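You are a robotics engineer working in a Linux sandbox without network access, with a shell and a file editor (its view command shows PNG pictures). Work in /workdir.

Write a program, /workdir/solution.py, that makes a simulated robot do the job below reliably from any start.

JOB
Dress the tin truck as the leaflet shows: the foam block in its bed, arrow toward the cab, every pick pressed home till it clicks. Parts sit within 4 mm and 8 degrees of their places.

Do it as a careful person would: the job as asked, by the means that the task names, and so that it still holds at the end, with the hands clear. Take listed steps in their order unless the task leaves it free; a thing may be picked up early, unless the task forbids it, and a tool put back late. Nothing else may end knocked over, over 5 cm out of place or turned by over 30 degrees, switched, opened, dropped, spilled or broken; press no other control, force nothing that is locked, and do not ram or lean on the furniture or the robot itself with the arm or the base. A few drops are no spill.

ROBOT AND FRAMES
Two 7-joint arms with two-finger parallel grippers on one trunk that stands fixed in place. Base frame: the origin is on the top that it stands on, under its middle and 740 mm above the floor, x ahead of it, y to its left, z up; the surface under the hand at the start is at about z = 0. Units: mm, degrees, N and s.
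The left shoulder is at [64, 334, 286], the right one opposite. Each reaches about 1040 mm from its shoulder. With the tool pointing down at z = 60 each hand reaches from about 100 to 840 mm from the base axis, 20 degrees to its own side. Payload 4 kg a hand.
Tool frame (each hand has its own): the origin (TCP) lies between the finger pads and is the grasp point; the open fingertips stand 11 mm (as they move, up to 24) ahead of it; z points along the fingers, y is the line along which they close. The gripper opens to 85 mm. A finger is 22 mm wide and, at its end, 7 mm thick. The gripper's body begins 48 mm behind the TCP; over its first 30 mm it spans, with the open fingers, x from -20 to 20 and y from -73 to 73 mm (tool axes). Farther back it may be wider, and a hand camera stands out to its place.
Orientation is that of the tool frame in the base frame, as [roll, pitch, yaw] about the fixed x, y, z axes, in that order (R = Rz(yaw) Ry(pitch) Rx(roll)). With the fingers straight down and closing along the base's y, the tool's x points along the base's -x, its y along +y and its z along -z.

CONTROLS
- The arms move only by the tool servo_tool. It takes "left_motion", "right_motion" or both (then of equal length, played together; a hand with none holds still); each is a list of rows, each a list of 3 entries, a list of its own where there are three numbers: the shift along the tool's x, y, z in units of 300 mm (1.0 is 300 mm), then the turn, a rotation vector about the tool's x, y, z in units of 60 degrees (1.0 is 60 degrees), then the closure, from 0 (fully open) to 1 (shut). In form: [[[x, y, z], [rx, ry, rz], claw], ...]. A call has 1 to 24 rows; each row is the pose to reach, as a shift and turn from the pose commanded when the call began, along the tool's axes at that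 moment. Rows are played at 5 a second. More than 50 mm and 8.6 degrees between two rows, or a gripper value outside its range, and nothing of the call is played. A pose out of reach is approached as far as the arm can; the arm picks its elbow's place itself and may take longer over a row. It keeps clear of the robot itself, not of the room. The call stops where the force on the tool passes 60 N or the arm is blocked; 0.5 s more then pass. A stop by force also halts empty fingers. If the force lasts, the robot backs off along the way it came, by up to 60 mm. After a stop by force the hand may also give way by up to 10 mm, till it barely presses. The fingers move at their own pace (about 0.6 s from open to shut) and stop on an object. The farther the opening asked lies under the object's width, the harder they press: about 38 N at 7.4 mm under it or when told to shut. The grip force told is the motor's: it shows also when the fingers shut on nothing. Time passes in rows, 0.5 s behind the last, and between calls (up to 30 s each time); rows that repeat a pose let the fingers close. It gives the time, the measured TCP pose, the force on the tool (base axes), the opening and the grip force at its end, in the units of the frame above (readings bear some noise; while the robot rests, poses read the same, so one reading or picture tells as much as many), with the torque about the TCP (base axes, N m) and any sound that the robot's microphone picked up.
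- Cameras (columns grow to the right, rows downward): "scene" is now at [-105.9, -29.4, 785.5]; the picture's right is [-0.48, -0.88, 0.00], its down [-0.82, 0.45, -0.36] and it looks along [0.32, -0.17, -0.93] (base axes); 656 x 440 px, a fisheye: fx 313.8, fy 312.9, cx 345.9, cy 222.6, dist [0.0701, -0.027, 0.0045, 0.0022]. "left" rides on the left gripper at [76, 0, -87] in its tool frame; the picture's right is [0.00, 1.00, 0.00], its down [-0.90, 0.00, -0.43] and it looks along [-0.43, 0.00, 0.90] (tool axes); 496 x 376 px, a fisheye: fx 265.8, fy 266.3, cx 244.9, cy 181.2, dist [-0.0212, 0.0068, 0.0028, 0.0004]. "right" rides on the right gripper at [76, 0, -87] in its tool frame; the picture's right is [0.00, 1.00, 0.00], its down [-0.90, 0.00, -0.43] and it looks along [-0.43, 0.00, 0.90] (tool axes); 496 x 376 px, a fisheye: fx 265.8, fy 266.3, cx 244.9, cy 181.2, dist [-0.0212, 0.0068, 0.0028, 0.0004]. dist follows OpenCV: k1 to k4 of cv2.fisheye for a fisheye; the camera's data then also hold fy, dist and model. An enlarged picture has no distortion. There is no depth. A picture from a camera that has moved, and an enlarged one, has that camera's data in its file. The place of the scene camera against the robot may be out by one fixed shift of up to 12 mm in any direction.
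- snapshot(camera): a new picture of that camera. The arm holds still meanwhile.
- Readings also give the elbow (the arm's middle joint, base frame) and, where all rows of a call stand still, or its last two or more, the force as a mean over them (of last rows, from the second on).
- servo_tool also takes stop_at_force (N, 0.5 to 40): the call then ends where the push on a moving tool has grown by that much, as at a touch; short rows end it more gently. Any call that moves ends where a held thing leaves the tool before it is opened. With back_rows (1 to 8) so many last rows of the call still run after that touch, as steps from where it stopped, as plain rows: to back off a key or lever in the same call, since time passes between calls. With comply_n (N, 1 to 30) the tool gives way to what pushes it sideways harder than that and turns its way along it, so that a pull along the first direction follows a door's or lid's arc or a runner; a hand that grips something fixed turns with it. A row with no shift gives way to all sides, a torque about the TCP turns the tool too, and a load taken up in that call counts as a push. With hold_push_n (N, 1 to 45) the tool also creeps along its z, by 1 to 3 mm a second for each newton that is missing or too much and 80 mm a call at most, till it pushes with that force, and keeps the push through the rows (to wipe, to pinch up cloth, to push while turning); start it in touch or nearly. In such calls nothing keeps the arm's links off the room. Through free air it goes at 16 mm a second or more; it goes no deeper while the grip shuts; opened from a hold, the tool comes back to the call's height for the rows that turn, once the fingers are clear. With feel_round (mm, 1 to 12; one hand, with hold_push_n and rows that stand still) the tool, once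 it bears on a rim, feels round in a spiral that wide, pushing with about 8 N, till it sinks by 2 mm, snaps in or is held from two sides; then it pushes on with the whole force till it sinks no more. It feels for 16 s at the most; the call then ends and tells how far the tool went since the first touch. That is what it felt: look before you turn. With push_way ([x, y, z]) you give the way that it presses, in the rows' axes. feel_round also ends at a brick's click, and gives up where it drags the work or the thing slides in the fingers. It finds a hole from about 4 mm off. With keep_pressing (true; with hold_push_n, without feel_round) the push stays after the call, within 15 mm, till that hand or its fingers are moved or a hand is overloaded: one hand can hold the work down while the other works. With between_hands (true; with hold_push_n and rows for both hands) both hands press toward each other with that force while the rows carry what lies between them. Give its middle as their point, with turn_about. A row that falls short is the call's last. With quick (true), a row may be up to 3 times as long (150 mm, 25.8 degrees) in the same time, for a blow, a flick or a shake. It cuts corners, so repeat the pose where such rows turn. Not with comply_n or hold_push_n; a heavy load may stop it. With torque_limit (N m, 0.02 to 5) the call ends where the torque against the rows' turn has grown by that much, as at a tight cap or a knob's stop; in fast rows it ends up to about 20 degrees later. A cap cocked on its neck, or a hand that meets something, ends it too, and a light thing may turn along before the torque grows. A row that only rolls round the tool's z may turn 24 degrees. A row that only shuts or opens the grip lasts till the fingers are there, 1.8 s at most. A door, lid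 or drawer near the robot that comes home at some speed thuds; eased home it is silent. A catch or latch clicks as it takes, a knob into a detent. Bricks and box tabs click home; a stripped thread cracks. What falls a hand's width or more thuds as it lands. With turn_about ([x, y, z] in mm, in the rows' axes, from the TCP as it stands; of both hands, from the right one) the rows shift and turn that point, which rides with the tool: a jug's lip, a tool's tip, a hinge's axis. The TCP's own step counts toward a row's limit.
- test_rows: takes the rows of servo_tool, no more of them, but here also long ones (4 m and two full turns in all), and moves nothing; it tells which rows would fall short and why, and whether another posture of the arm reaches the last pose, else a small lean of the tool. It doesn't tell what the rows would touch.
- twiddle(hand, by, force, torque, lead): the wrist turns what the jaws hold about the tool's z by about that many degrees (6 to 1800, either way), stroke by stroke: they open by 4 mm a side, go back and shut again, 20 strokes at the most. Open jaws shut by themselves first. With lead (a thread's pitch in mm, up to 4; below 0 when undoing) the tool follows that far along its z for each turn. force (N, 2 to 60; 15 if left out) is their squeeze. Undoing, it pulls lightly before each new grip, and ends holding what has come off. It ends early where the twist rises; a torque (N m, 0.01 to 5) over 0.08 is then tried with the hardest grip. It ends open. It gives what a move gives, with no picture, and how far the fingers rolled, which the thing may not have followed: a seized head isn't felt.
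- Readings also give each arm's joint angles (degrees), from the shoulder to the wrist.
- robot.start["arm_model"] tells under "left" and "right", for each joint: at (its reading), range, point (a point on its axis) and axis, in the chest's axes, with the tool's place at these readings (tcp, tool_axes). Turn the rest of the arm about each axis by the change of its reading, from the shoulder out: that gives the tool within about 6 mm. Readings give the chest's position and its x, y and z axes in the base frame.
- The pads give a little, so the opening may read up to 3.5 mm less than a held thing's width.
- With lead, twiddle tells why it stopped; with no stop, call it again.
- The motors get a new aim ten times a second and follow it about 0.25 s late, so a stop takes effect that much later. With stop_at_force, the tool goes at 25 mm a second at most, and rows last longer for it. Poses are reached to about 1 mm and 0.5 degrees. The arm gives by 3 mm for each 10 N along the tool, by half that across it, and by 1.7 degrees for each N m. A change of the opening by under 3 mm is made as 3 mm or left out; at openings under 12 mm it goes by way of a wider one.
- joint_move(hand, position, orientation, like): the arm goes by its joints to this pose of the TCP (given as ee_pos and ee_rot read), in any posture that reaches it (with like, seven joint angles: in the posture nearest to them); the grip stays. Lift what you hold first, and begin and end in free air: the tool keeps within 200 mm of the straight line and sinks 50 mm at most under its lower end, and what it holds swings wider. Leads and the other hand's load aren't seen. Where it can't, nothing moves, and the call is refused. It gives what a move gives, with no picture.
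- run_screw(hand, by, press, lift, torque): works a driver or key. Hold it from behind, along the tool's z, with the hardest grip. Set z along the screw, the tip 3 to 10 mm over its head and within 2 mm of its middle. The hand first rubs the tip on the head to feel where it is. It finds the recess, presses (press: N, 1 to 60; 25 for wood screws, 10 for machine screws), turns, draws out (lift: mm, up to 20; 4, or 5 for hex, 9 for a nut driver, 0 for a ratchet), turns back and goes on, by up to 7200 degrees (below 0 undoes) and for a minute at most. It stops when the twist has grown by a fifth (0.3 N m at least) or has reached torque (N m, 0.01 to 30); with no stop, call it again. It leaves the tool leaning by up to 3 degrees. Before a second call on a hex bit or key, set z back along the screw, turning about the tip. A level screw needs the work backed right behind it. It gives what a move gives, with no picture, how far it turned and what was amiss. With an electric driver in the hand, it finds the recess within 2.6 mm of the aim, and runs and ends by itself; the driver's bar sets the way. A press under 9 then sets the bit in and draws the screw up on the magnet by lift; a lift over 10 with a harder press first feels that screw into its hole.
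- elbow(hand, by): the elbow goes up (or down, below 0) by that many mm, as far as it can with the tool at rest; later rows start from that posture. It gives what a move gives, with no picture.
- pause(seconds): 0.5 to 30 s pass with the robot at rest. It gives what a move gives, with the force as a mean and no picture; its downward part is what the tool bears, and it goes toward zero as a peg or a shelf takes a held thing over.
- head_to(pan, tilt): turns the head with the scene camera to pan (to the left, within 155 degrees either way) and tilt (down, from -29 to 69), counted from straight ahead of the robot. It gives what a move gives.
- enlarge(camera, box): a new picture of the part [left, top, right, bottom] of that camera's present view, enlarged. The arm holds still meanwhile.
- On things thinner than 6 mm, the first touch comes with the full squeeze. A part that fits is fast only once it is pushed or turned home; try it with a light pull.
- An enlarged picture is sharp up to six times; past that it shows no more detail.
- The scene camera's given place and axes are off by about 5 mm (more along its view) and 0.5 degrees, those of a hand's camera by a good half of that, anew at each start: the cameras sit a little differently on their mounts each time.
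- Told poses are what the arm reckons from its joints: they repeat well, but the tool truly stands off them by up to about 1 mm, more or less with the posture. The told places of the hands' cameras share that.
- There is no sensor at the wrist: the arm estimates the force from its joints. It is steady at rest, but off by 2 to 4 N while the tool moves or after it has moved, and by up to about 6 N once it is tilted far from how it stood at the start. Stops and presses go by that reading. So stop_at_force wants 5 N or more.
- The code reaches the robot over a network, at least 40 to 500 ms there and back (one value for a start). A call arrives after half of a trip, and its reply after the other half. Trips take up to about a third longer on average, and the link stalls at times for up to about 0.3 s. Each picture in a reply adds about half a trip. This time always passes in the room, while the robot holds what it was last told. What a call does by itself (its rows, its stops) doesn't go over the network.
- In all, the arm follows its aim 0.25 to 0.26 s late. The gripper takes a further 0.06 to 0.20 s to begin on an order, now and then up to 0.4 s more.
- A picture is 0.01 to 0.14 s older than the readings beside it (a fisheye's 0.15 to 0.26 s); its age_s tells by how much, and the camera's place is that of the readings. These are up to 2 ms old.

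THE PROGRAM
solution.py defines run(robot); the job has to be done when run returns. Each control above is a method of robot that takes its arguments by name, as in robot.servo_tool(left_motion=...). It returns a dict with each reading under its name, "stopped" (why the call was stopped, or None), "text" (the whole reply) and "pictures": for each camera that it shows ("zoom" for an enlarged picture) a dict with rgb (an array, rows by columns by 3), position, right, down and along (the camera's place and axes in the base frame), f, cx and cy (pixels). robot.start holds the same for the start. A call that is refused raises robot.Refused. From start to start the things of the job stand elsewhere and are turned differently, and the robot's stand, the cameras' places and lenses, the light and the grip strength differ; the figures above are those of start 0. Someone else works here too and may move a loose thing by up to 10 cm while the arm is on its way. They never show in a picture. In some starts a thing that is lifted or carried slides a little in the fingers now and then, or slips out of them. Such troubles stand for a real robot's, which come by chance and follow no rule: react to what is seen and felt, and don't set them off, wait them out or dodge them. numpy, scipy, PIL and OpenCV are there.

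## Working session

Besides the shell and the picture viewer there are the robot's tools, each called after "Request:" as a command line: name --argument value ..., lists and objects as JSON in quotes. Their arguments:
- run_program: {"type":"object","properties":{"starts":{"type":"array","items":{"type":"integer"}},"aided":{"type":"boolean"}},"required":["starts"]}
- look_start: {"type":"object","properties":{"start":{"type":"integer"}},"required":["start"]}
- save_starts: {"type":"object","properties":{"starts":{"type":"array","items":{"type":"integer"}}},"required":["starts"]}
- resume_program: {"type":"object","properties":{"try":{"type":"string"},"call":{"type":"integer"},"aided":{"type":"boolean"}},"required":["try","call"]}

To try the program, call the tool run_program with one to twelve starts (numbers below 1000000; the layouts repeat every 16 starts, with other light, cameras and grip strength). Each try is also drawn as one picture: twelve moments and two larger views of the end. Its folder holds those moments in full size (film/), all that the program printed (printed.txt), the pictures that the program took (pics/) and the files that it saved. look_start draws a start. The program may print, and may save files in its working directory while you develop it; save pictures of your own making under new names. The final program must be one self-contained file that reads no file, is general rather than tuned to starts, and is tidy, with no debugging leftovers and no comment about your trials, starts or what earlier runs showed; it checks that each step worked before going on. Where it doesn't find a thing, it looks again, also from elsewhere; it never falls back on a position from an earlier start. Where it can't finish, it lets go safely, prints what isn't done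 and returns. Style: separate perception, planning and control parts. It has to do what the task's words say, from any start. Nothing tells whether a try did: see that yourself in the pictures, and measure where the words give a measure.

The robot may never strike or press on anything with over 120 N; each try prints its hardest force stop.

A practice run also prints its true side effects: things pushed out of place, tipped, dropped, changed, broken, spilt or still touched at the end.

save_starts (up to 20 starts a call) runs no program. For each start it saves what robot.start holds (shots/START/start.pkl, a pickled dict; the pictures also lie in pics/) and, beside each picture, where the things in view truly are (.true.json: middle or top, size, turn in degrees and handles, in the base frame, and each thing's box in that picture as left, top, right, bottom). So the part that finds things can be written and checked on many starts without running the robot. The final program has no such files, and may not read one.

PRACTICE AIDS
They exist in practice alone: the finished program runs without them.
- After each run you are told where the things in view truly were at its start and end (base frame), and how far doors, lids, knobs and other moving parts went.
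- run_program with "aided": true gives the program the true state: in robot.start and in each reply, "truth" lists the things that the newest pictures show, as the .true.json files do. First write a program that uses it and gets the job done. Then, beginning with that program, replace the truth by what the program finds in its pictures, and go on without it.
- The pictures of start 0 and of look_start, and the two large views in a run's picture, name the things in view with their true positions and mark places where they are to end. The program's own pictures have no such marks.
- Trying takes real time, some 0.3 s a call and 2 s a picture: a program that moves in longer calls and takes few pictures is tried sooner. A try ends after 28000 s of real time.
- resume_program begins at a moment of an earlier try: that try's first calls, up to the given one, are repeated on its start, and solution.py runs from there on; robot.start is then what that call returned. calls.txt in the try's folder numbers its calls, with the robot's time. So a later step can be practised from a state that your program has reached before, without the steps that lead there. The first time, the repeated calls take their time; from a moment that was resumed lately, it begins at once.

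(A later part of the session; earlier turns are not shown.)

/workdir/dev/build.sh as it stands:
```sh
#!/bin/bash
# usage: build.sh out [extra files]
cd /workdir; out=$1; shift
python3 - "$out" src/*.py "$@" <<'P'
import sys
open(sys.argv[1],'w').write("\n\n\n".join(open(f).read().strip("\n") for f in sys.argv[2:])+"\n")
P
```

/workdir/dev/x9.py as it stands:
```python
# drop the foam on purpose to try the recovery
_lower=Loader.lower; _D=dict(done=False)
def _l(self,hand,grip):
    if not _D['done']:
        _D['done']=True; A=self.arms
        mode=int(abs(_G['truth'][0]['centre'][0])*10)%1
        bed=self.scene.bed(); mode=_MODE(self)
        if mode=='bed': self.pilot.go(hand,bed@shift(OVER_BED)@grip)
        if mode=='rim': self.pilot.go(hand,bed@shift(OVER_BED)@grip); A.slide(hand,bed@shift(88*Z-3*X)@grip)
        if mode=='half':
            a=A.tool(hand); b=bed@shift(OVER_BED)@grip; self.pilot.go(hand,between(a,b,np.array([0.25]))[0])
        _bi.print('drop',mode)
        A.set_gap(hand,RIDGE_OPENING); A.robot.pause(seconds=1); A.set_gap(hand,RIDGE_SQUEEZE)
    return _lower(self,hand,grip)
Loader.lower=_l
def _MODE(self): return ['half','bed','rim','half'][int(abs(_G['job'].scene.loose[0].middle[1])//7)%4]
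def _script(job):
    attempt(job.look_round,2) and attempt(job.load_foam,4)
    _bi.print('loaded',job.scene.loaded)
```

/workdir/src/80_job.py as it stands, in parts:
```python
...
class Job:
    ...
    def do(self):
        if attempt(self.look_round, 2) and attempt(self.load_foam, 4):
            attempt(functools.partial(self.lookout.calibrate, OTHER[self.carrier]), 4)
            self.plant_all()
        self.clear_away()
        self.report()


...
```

```bash
cd /workdir; sed -i 's/attempt(self.load_foam, 4)/attempt(self.load_foam, 6)/' src/80_job.py; dev/build.sh solution.py dev/trace.py dev/x9.py
```

```text
(no output)
```

Request:
run_program --starts '[18,19,22,24,26,27,29]' --aided true

```text
start 18: the program ran to its end; ended at 267 s after 134 calls; force stops 0; side effects: none; picture: runs/036_start18/film.png
truly, at the start (base frame, mm): bare tin truck middle [295.0, -143.0, 124.0], turned 90.0 degrees; floral foam block middle [476.0, -478.0, 56.0], turned -93.0 degrees; orange blossom pick middle [491.0, -356.0, 16.0], turned -69.0 degrees; orange blossom pick middle [498.0, 234.0, 23.0], turned 160.0 degrees; purple blossom pick middle [462.0, -629.0, 23.0], turned 49.0 degrees; purple blossom pick middle [528.0, -230.0, 23.0], turned -63.0 degrees; yellow blossom pick middle [529.0, -92.0, 23.0], turned 59.0 degrees; short red leaf pick middle [314.0, -408.0, 6.0], turned 97.0 degrees; short red leaf pick middle [307.0, 195.0, 6.0], turned 117.0 degrees; tall green leaf pick middle [243.0, -659.0, 6.0], turned -103.0 degrees; tall green leaf pick middle [249.0, -429.0, 6.0], turned 91.0 degrees; pink pumpkin pick middle [161.0, -493.0, 27.0], turned 77.0 degrees; cream pumpkin pick middle [544.0, 35.0, 26.0], turned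 -180.0 degrees; black sign pick middle [255.0, -549.0, 69.0], turned 88.0 degrees; bare truck rear wheels middle [295.0, -285.0, 40.0], turned to 0.0 degrees (shut 0.0, open 360.0); bare truck front wheels middle [295.0, -10.0, 40.0], turned to 0.0 degrees (shut 0.0, open 360.0)
truly, at the end (base frame, mm): bare tin truck middle [295.0, -143.0, 124.0], turned 90.0 degrees; floral foam block middle [295.0, -272.0, 102.0], turned 90.0 degrees; orange blossom pick middle [491.0, -356.0, 16.0], turned -69.0 degrees; orange blossom pick middle [498.0, 234.0, 23.0], turned 160.0 degrees; purple blossom pick middle [462.0, -629.0, 23.0], turned 49.0 degrees; purple blossom pick middle [528.0, -230.0, 23.0], turned -63.0 degrees; yellow blossom pick middle [529.0, -92.0, 23.0], turned 59.0 degrees; short red leaf pick middle [314.0, -408.0, 6.0], turned 97.0 degrees; short red leaf pick middle [307.0, 195.0, 6.0], turned 117.0 degrees; tall green leaf pick middle [243.0, -659.0, 6.0], turned -103.0 degrees; tall green leaf pick middle [249.0, -429.0, 6.0], turned 91.0 degrees; pink pumpkin pick middle [161.0, -493.0, 27.0], turned 77.0 degrees; cream pumpkin pick middle [544.0, 35.0, 26.0], turned -180.0 degrees; black sign pick middle [255.0, -549.0, 69.0], turned 88.0 degrees; bare truck rear wheels middle [295.0, -286.0, 40.0], turned to -0.9 degrees (shut 0.0, open 360.0); bare truck front wheels middle [295.0, -11.0, 40.0], turned to -0.9 degrees (shut 0.0, open 360.0)
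truly, parts that move: bare truck rear wheels turns from 0 (shut) to 360 (open) degrees: 0 at the start, -1.1 to 0.6 on the way, -0.9 at the end; bare truck front wheels turns from 0 (shut) to 360 (open) degrees: 0 at the start, -1.1 to 0.6 on the way, -0.9 at the end
drop rim
178 setback: the foam has slipped
loaded True
home 0 t 267 cpu 74 mem 359 pics 47

start 19: the program ran to its end; ended at 198 s after 90 calls; force stops 0; side effects: none; picture: runs/036_start19/film.png
truly, at the start (base frame, mm): bare tin truck middle [245.0, -143.0, 124.0], turned 90.0 degrees; floral foam block middle [454.0, -539.0, 56.0], turned -112.0 degrees; orange blossom pick middle [408.0, -316.0, 34.0], turned 11.0 degrees; orange blossom pick middle [481.0, 26.0, 23.0], turned -99.0 degrees; purple blossom pick middle [119.0, -694.0, 23.0], turned 133.0 degrees; purple blossom pick middle [226.0, 145.0, 23.0], turned -23.0 degrees; yellow blossom pick middle [471.0, -262.0, 32.0], turned -130.0 degrees; short red leaf pick middle [120.0, -568.0, 6.0], turned -44.0 degrees; short red leaf pick middle [500.0, -129.0, 6.0], turned -18.0 degrees; tall green leaf pick middle [385.0, -387.0, 6.0], turned -127.0 degrees; tall green leaf pick middle [281.0, -380.0, 6.0], turned -149.0 degrees; pink pumpkin pick middle [122.0, -485.0, 27.0], turned 137.0 degrees; cream pumpkin pick middle [501.0, -320.0, 26.0], turned -133.0 degrees; black sign pick middle [197.0, -550.0, 69.0], turned 90.0 degrees; square pick rack middle [235.0, -550.0, 17.0], turned 90.0 degrees; long pick rack middle [410.0, -100.0, 17.0], turned 90.0 degrees
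truly, at the end (base frame, mm): bare tin truck middle [245.0, -143.0, 124.0], turned 90.0 degrees; floral foam block middle [243.0, -274.0, 102.0], turned 90.0 degrees; orange blossom pick middle [408.0, -316.0, 34.0], turned 11.0 degrees; orange blossom pick middle [481.0, 26.0, 23.0], turned -99.0 degrees; purple blossom pick middle [119.0, -694.0, 23.0], turned 133.0 degrees; purple blossom pick middle [226.0, 145.0, 23.0], turned -23.0 degrees; yellow blossom pick middle [471.0, -262.0, 32.0], turned -130.0 degrees; short red leaf pick middle [120.0, -568.0, 6.0], turned -44.0 degrees; short red leaf pick middle [500.0, -129.0, 6.0], turned -18.0 degrees; tall green leaf pick middle [385.0, -387.0, 6.0], turned -127.0 degrees; tall green leaf pick middle [281.0, -380.0, 6.0], turned -149.0 degrees; pink pumpkin pick middle [122.0, -485.0, 27.0], turned 137.0 degrees; cream pumpkin pick middle [501.0, -320.0, 26.0], turned -133.0 degrees; black sign pick middle [197.0, -550.0, 69.0], turned 90.0 degrees; bare truck rear wheels middle [245.0, -285.0, 40.0], turned to -0.2 degrees (shut 0.0, open 360.0); bare truck front wheels middle [245.0, -10.0, 40.0], turned to -0.2 degrees (shut 0.0, open 360.0)
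truly, parts that move: bare truck front wheels turns from 0 (shut) to 360 (open) degrees: -0 at the start, -0.2 to -0 on the way, -0.2 at the end; bare truck rear wheels turns from 0 (shut) to 360 (open) degrees: -0 at the start, -0.2 to -0 on the way, -0.2 at the end
drop rim
185 setback: the foam has slipped
loaded True
home 0 t 198 cpu 71 mem 387 pics 37

start 22: the program ran to its end; ended at 362 s after 213 calls; force stops 0; side effects: none; picture: runs/036_start22/film.png
truly, at the start (base frame, mm): bare tin truck middle [345.0, -102.0, 124.0], turned 91.0 degrees; floral foam block middle [529.0, -515.0, 56.0], turned -67.0 degrees; orange blossom pick middle [509.0, -359.0, 23.0], turned -70.0 degrees; orange blossom pick middle [584.0, -104.0, 23.0], turned 88.0 degrees; purple blossom pick middle [221.0, -550.0, 23.0], turned 179.0 degrees; purple blossom pick middle [586.0, -248.0, 23.0], turned 56.0 degrees; yellow blossom pick middle [492.0, -202.0, 41.0], turned 89.0 degrees; short red leaf pick middle [239.0, -676.0, 6.0], turned 34.0 degrees; short red leaf pick middle [520.0, 241.0, 6.0], turned -39.0 degrees; tall green leaf pick middle [404.0, -643.0, 6.0], turned -14.0 degrees; tall green leaf pick middle [245.0, -423.0, 6.0], turned -48.0 degrees; pink pumpkin pick middle [380.0, -366.0, 27.0], turned -171.0 degrees; cream pumpkin pick middle [607.0, 1.0, 26.0], turned 132.0 degrees; black sign pick middle [308.0, -511.0, 69.0], turned 91.0 degrees; truck leaflet middle [38.0, -626.0, 133.0], turned 90.0 degrees; bare truck front wheels middle [342.0, 30.0, 40.0], turned to -0.0 degrees (shut 0.0, open 360.0)
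truly, at the end (base frame, mm): bare tin truck middle [345.0, -102.0, 124.0], turned 91.0 degrees; floral foam block middle [531.0, -418.0, 54.0], turned -11.0 degrees; orange blossom pick middle [537.0, -341.0, 23.0], turned 28.0 degrees; orange blossom pick middle [584.0, -104.0, 23.0], turned 88.0 degrees; purple blossom pick middle [221.0, -550.0, 23.0], turned 179.0 degrees; purple blossom pick middle [586.0, -248.0, 23.0], turned 56.0 degrees; yellow blossom pick middle [492.0, -202.0, 41.0], turned 89.0 degrees; short red leaf pick middle [239.0, -676.0, 6.0], turned 34.0 degrees; short red leaf pick middle [520.0, 241.0, 6.0], turned -39.0 degrees; tall green leaf pick middle [404.0, -643.0, 6.0], turned -14.0 degrees; tall green leaf pick middle [245.0, -423.0, 6.0], turned -48.0 degrees; pink pumpkin pick middle [380.0, -366.0, 27.0], turned -171.0 degrees; cream pumpkin pick middle [607.0, 1.0, 26.0], turned 132.0 degrees; black sign pick middle [308.0, -511.0, 69.0], turned 91.0 degrees; bare truck rear wheels middle [349.0, -245.0, 40.0], turned to -0.0 degrees (shut 0.0, open 360.0); bare truck front wheels middle [342.0, 30.0, 40.0], turned to -0.0 degrees (shut 0.0, open 360.0)
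truly, parts that move: bare truck front wheels turns from 0 (shut) to 360 (open) degrees: -0 at the start, -0 to -0 on the way, -0 at the end; bare truck rear wheels turns from 0 (shut) to 360 (open) degrees: -0 at the start, -0 to -0 on the way, -0 at the end
drop half
211 setback: the foam has slipped
264 setback: the foam's holes are not in sight
311 setback: the foam's holes are not in sight
361 setback: the foam's holes are not in sight
loaded False
home 0 t 361 cpu 80 mem 358 pics 112

start 24: the program ran to its end; ended at 219 s after 108 calls; force stops 0; side effects: none; picture: runs/036_start24/film.png
truly, at the start (base frame, mm): bare tin truck middle [245.0, -143.0, 124.0], turned 90.0 degrees; floral foam block middle [440.0, -533.0, 56.0], turned 73.0 degrees; orange blossom pick middle [493.0, -333.0, 23.0], turned 95.0 degrees; orange blossom pick middle [251.0, 144.0, 23.0], turned 9.0 degrees; purple blossom pick middle [421.0, -356.0, 23.0], turned 25.0 degrees; purple blossom pick middle [504.0, -142.0, 23.0], turned -61.0 degrees; yellow blossom pick middle [507.0, -239.0, 23.0], turned -154.0 degrees; short red leaf pick middle [206.0, -398.0, 6.0], turned 58.0 degrees; short red leaf pick middle [375.0, -60.0, 32.0], turned -146.0 degrees; tall green leaf pick middle [162.0, -733.0, 6.0], turned -147.0 degrees; tall green leaf pick middle [320.0, -705.0, 6.0], turned 83.0 degrees; pink pumpkin pick middle [103.0, -534.0, 27.0], turned -136.0 degrees; cream pumpkin pick middle [410.0, -138.0, 49.0], turned 90.0 degrees; black sign pick middle [211.0, -541.0, 69.0], turned 82.0 degrees; long pick rack middle [410.0, -100.0, 17.0], turned 90.0 degrees; square pick rack middle [248.0, -546.0, 17.0], turned 82.0 degrees
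truly, at the end (base frame, mm): bare tin truck middle [245.0, -143.0, 124.0], turned 90.0 degrees; floral foam block middle [245.0, -273.0, 102.0], turned 90.0 degrees; orange blossom pick middle [493.0, -333.0, 23.0], turned 95.0 degrees; orange blossom pick middle [251.0, 144.0, 23.0], turned 9.0 degrees; purple blossom pick middle [421.0, -356.0, 23.0], turned 25.0 degrees; purple blossom pick middle [504.0, -142.0, 23.0], turned -61.0 degrees; yellow blossom pick middle [507.0, -239.0, 23.0], turned -154.0 degrees; short red leaf pick middle [206.0, -398.0, 6.0], turned 58.0 degrees; short red leaf pick middle [375.0, -60.0, 32.0], turned -146.0 degrees; tall green leaf pick middle [162.0, -733.0, 6.0], turned -147.0 degrees; tall green leaf pick middle [320.0, -705.0, 6.0], turned 83.0 degrees; pink pumpkin pick middle [103.0, -534.0, 27.0], turned -136.0 degrees; cream pumpkin pick middle [410.0, -138.0, 49.0], turned 90.0 degrees; black sign pick middle [211.0, -541.0, 69.0], turned 82.0 degrees; bare truck rear wheels middle [245.0, -285.0, 40.0], turned to 0.0 degrees (shut 0.0, open 360.0); bare truck front wheels middle [245.0, -10.0, 40.0], turned to 0.0 degrees (shut 0.0, open 360.0)
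truly, parts that move: bare truck rear wheels turns from 0 (shut) to 360 (open) degrees: -0 at the start, -0 to -0 on the way, 0 at the end; bare truck front wheels turns from 0 (shut) to 360 (open) degrees: -0 at the start, -0 to -0 on the way, 0 at the end
drop half
166 setback: the foam has slipped
loaded True
home 0 t 218 cpu 68 mem 354 pics 39

start 26: the program ran to its end; ended at 206 s after 110 calls; force stops 0; side effects: none; picture: runs/036_start26/film.png
truly, at the start (base frame, mm): bare tin truck middle [345.0, -143.0, 124.0], turned 90.0 degrees; floral foam block middle [536.0, -519.0, 56.0], turned 103.0 degrees; orange blossom pick middle [622.0, -203.0, 23.0], turned -87.0 degrees; orange blossom pick middle [487.0, 202.0, 23.0], turned 99.0 degrees; purple blossom pick middle [189.0, -396.0, 23.0], turned -146.0 degrees; purple blossom pick middle [564.0, -165.0, 23.0], turned 87.0 degrees; yellow blossom pick middle [550.0, -366.0, 23.0], turned -35.0 degrees; short red leaf pick middle [198.0, -716.0, 6.0], turned 143.0 degrees; short red leaf pick middle [447.0, -94.0, 53.0], turned 36.0 degrees; tall green leaf pick middle [364.0, -745.0, 6.0], turned 50.0 degrees; tall green leaf pick middle [442.0, -693.0, 6.0], turned 115.0 degrees; pink pumpkin pick middle [357.0, -413.0, 33.0], turned 85.0 degrees; cream pumpkin pick middle [574.0, -28.0, 27.0], turned -39.0 degrees; black sign pick middle [297.0, -550.0, 69.0], turned 90.0 degrees; square pick rack middle [335.0, -550.0, 17.0], turned 90.0 degrees; long pick rack middle [510.0, -100.0, 17.0], turned 90.0 degrees
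truly, at the end (base frame, mm): bare tin truck middle [345.0, -142.0, 124.0], turned 90.0 degrees; floral foam block middle [344.0, -273.0, 102.0], turned 90.0 degrees; orange blossom pick middle [622.0, -203.0, 23.0], turned -87.0 degrees; orange blossom pick middle [487.0, 202.0, 23.0], turned 99.0 degrees; purple blossom pick middle [189.0, -396.0, 23.0], turned -146.0 degrees; purple blossom pick middle [564.0, -165.0, 23.0], turned 87.0 degrees; yellow blossom pick middle [550.0, -366.0, 23.0], turned -35.0 degrees; short red leaf pick middle [198.0, -716.0, 6.0], turned 143.0 degrees; short red leaf pick middle [447.0, -94.0, 53.0], turned 36.0 degrees; tall green leaf pick middle [364.0, -745.0, 6.0], turned 50.0 degrees; tall green leaf pick middle [442.0, -693.0, 6.0], turned 115.0 degrees; pink pumpkin pick middle [357.0, -413.0, 33.0], turned 85.0 degrees; cream pumpkin pick middle [574.0, -28.0, 27.0], turned -39.0 degrees; black sign pick middle [297.0, -550.0, 69.0], turned 90.0 degrees; bare truck rear wheels middle [345.0, -285.0, 40.0], turned to 0.4 degrees (shut 0.0, open 360.0); bare truck front wheels middle [345.0, -10.0, 40.0], turned to 0.4 degrees (shut 0.0, open 360.0)
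truly, parts that move: bare truck rear wheels turns from 0 (shut) to 360 (open) degrees: 0 at the start, 0 to 0.4 on the way, 0.4 at the end; bare truck front wheels turns from 0 (shut) to 360 (open) degrees: 0 at the start, 0 to 0.4 on the way, 0.4 at the end
drop half
158 setback: the foam has slipped
loaded True
home 0 t 206 cpu 70 mem 354 pics 41

start 27: the program ran to its end; ended at 254 s after 112 calls; force stops 0; side effects: none; picture: runs/036_start27/film.png
truly, at the start (base frame, mm): bare tin truck middle [295.0, -93.0, 124.0], turned 90.0 degrees; floral foam block middle [488.0, -568.0, 56.0], turned -95.0 degrees; orange blossom pick middle [558.0, -71.0, 23.0], turned 149.0 degrees; orange blossom pick middle [446.0, 276.0, 23.0], turned -162.0 degrees; purple blossom pick middle [549.0, -317.0, 23.0], turned 64.0 degrees; purple blossom pick middle [558.0, -175.0, 23.0], turned 166.0 degrees; yellow blossom pick middle [494.0, -25.0, 41.0], turned 82.0 degrees; short red leaf pick middle [381.0, -585.0, 6.0], turned 173.0 degrees; short red leaf pick middle [387.0, 254.0, 6.0], turned 83.0 degrees; tall green leaf pick middle [413.0, -344.0, 6.0], turned -39.0 degrees; tall green leaf pick middle [237.0, -647.0, 6.0], turned 71.0 degrees; pink pumpkin pick middle [158.0, -399.0, 23.0], turned -15.0 degrees; cream pumpkin pick middle [529.0, 81.0, 26.0], turned -150.0 degrees; black sign pick middle [211.0, -456.0, 69.0], turned 92.0 degrees; bare truck rear wheels middle [295.0, -235.0, 40.0], turned to -0.0 degrees (shut 0.0, open 360.0); bare truck front wheels middle [295.0, 40.0, 40.0], turned to -0.0 degrees (shut 0.0, open 360.0)
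truly, at the end (base frame, mm): bare tin truck middle [295.0, -92.0, 124.0], turned 90.0 degrees; floral foam block middle [295.0, -224.0, 102.0], turned 90.0 degrees; orange blossom pick middle [558.0, -71.0, 23.0], turned 149.0 degrees; orange blossom pick middle [446.0, 276.0, 23.0], turned -162.0 degrees; purple blossom pick middle [549.0, -317.0, 23.0], turned 64.0 degrees; purple blossom pick middle [558.0, -175.0, 23.0], turned 166.0 degrees; yellow blossom pick middle [494.0, -25.0, 41.0], turned 82.0 degrees; short red leaf pick middle [335.0, -602.0, 6.0], turned 154.0 degrees; short red leaf pick middle [387.0, 254.0, 6.0], turned 83.0 degrees; tall green leaf pick middle [413.0, -344.0, 6.0], turned -39.0 degrees; tall green leaf pick middle [237.0, -648.0, 6.0], turned 71.0 degrees; pink pumpkin pick middle [158.0, -399.0, 23.0], turned -15.0 degrees; cream pumpkin pick middle [529.0, 81.0, 26.0], turned -150.0 degrees; black sign pick middle [211.0, -456.0, 69.0], turned 92.0 degrees; bare truck rear wheels middle [295.0, -234.0, 40.0], turned to 1.0 degrees (shut 0.0, open 360.0); bare truck front wheels middle [295.0, 41.0, 40.0], turned to 1.0 degrees (shut 0.0, open 360.0)
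truly, parts that move: bare truck rear wheels turns from 0 (shut) to 360 (open) degrees: -0 at the start, -0.2 to 1 on the way, 1 at the end; bare truck front wheels turns from 0 (shut) to 360 (open) degrees: -0 at the start, -0 to 1 on the way, 1 at the end
drop half
180 setback: the foam has slipped
loaded True
home 0 t 254 cpu 69 mem 354 pics 40

start 29: the program ran to its end; ended at 172 s after 83 calls; force stops 0; side effects: none; picture: runs/036_start29/film.png
truly, at the start (base frame, mm): bare tin truck middle [295.0, -93.0, 124.0], turned 90.0 degrees; floral foam block middle [420.0, -421.0, 56.0], turned -89.0 degrees; orange blossom pick middle [271.0, -361.0, 23.0], turned -161.0 degrees; orange blossom pick middle [370.0, 221.0, 23.0], turned 59.0 degrees; purple blossom pick middle [541.0, -382.0, 23.0], turned -20.0 degrees; purple blossom pick middle [550.0, 102.0, 23.0], turned -152.0 degrees; yellow blossom pick middle [526.0, -253.0, 23.0], turned -121.0 degrees; short red leaf pick middle [422.0, -605.0, 6.0], turned 97.0 degrees; short red leaf pick middle [440.0, 54.0, 78.0], turned 47.0 degrees; tall green leaf pick middle [18.0, -149.0, 6.0], turned 44.0 degrees; tall green leaf pick middle [228.0, -670.0, 6.0], turned -104.0 degrees; pink pumpkin pick middle [154.0, -629.0, 27.0], turned -119.0 degrees; cream pumpkin pick middle [510.0, -52.0, 26.0], turned 145.0 degrees; black sign pick middle [247.0, -500.0, 69.0], turned 90.0 degrees; bare truck front wheels middle [295.0, 40.0, 40.0], turned to -0.0 degrees (shut 0.0, open 360.0); bare truck rear wheels middle [295.0, -235.0, 40.0], turned to -0.0 degrees (shut 0.0, open 360.0)
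truly, at the end (base frame, mm): bare tin truck middle [295.0, -93.0, 124.0], turned 90.0 degrees; floral foam block middle [295.0, -223.0, 102.0], turned 91.0 degrees; orange blossom pick middle [271.0, -361.0, 23.0], turned -161.0 degrees; orange blossom pick middle [370.0, 221.0, 23.0], turned 59.0 degrees; purple blossom pick middle [541.0, -382.0, 23.0], turned -20.0 degrees; purple blossom pick middle [550.0, 102.0, 23.0], turned -152.0 degrees; yellow blossom pick middle [526.0, -253.0, 23.0], turned -121.0 degrees; short red leaf pick middle [422.0, -605.0, 6.0], turned 97.0 degrees; short red leaf pick middle [440.0, 54.0, 78.0], turned 47.0 degrees; tall green leaf pick middle [18.0, -149.0, 6.0], turned 44.0 degrees; tall green leaf pick middle [228.0, -670.0, 6.0], turned -104.0 degrees; pink pumpkin pick middle [154.0, -629.0, 27.0], turned -119.0 degrees; cream pumpkin pick middle [510.0, -52.0, 26.0], turned 145.0 degrees; black sign pick middle [247.0, -500.0, 69.0], turned 90.0 degrees; bare truck rear wheels middle [295.0, -235.0, 40.0], turned to -0.1 degrees (shut 0.0, open 360.0); bare truck front wheels middle [295.0, 40.0, 40.0], turned to -0.1 degrees (shut 0.0, open 360.0)
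truly, parts that move: bare truck front wheels turns from 0 (shut) to 360 (open) degrees: -0 at the start, -0.1 to -0 on the way, -0.1 at the end; bare truck rear wheels turns from 0 (shut) to 360 (open) degrees: -0 at the start, -0.1 to -0 on the way, -0.1 at the end
drop rim
160 setback: the foam has slipped
loaded True
home 0 t 171 cpu 73 mem 320 pics 34
```

```bash
cd /workdir; dev/build.sh solution.py; cp solution.py tmp/final.py; python tmp/lint.py; wc -l solution.py; grep -n "truth\|open(\|pickle\|import " solution.py; head -40 solution.py
```

```text
3067 solution.py
5:import contextlib
6:import functools
7:from dataclasses import dataclass, field, replace
9:import cv2
10:import numpy as np
11:from scipy.optimize import least_squares
12:from scipy.sparse.csgraph import dijkstra
13:from scipy.spatial.distance import cdist
14:from scipy.spatial.transform import Rotation
"""Dress the tin truck: the foam block goes into the bed, then twelve picks are pressed into it.

Parts: geometry, models of the robot and the things, perception, planning, control, and the job.
"""
import contextlib
import functools
from dataclasses import dataclass, field, replace

import cv2
import numpy as np
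from scipy.optimize import least_squares
from scipy.sparse.csgraph import dijkstra
from scipy.spatial.distance import cdist
from scipy.spatial.transform import Rotation

cv2.setNumThreads(1)


class Setback(Exception):
    """A step did not work; it may be tried again."""


class NoWay(Setback):
    """The planner found no way."""


class Lost(Setback):
    """A pick is not where it was thought to be."""

    def __init__(self, message, spot):
        super().__init__(message)
        self.spot = spot


# =============================================================================
# Geometry: poses are 4 x 4 matrices (or stacks of them), in mm and degrees
# =============================================================================

X, Y, Z = np.eye(3)
ROLLS = np.arange(0, 360, 15.0)
```

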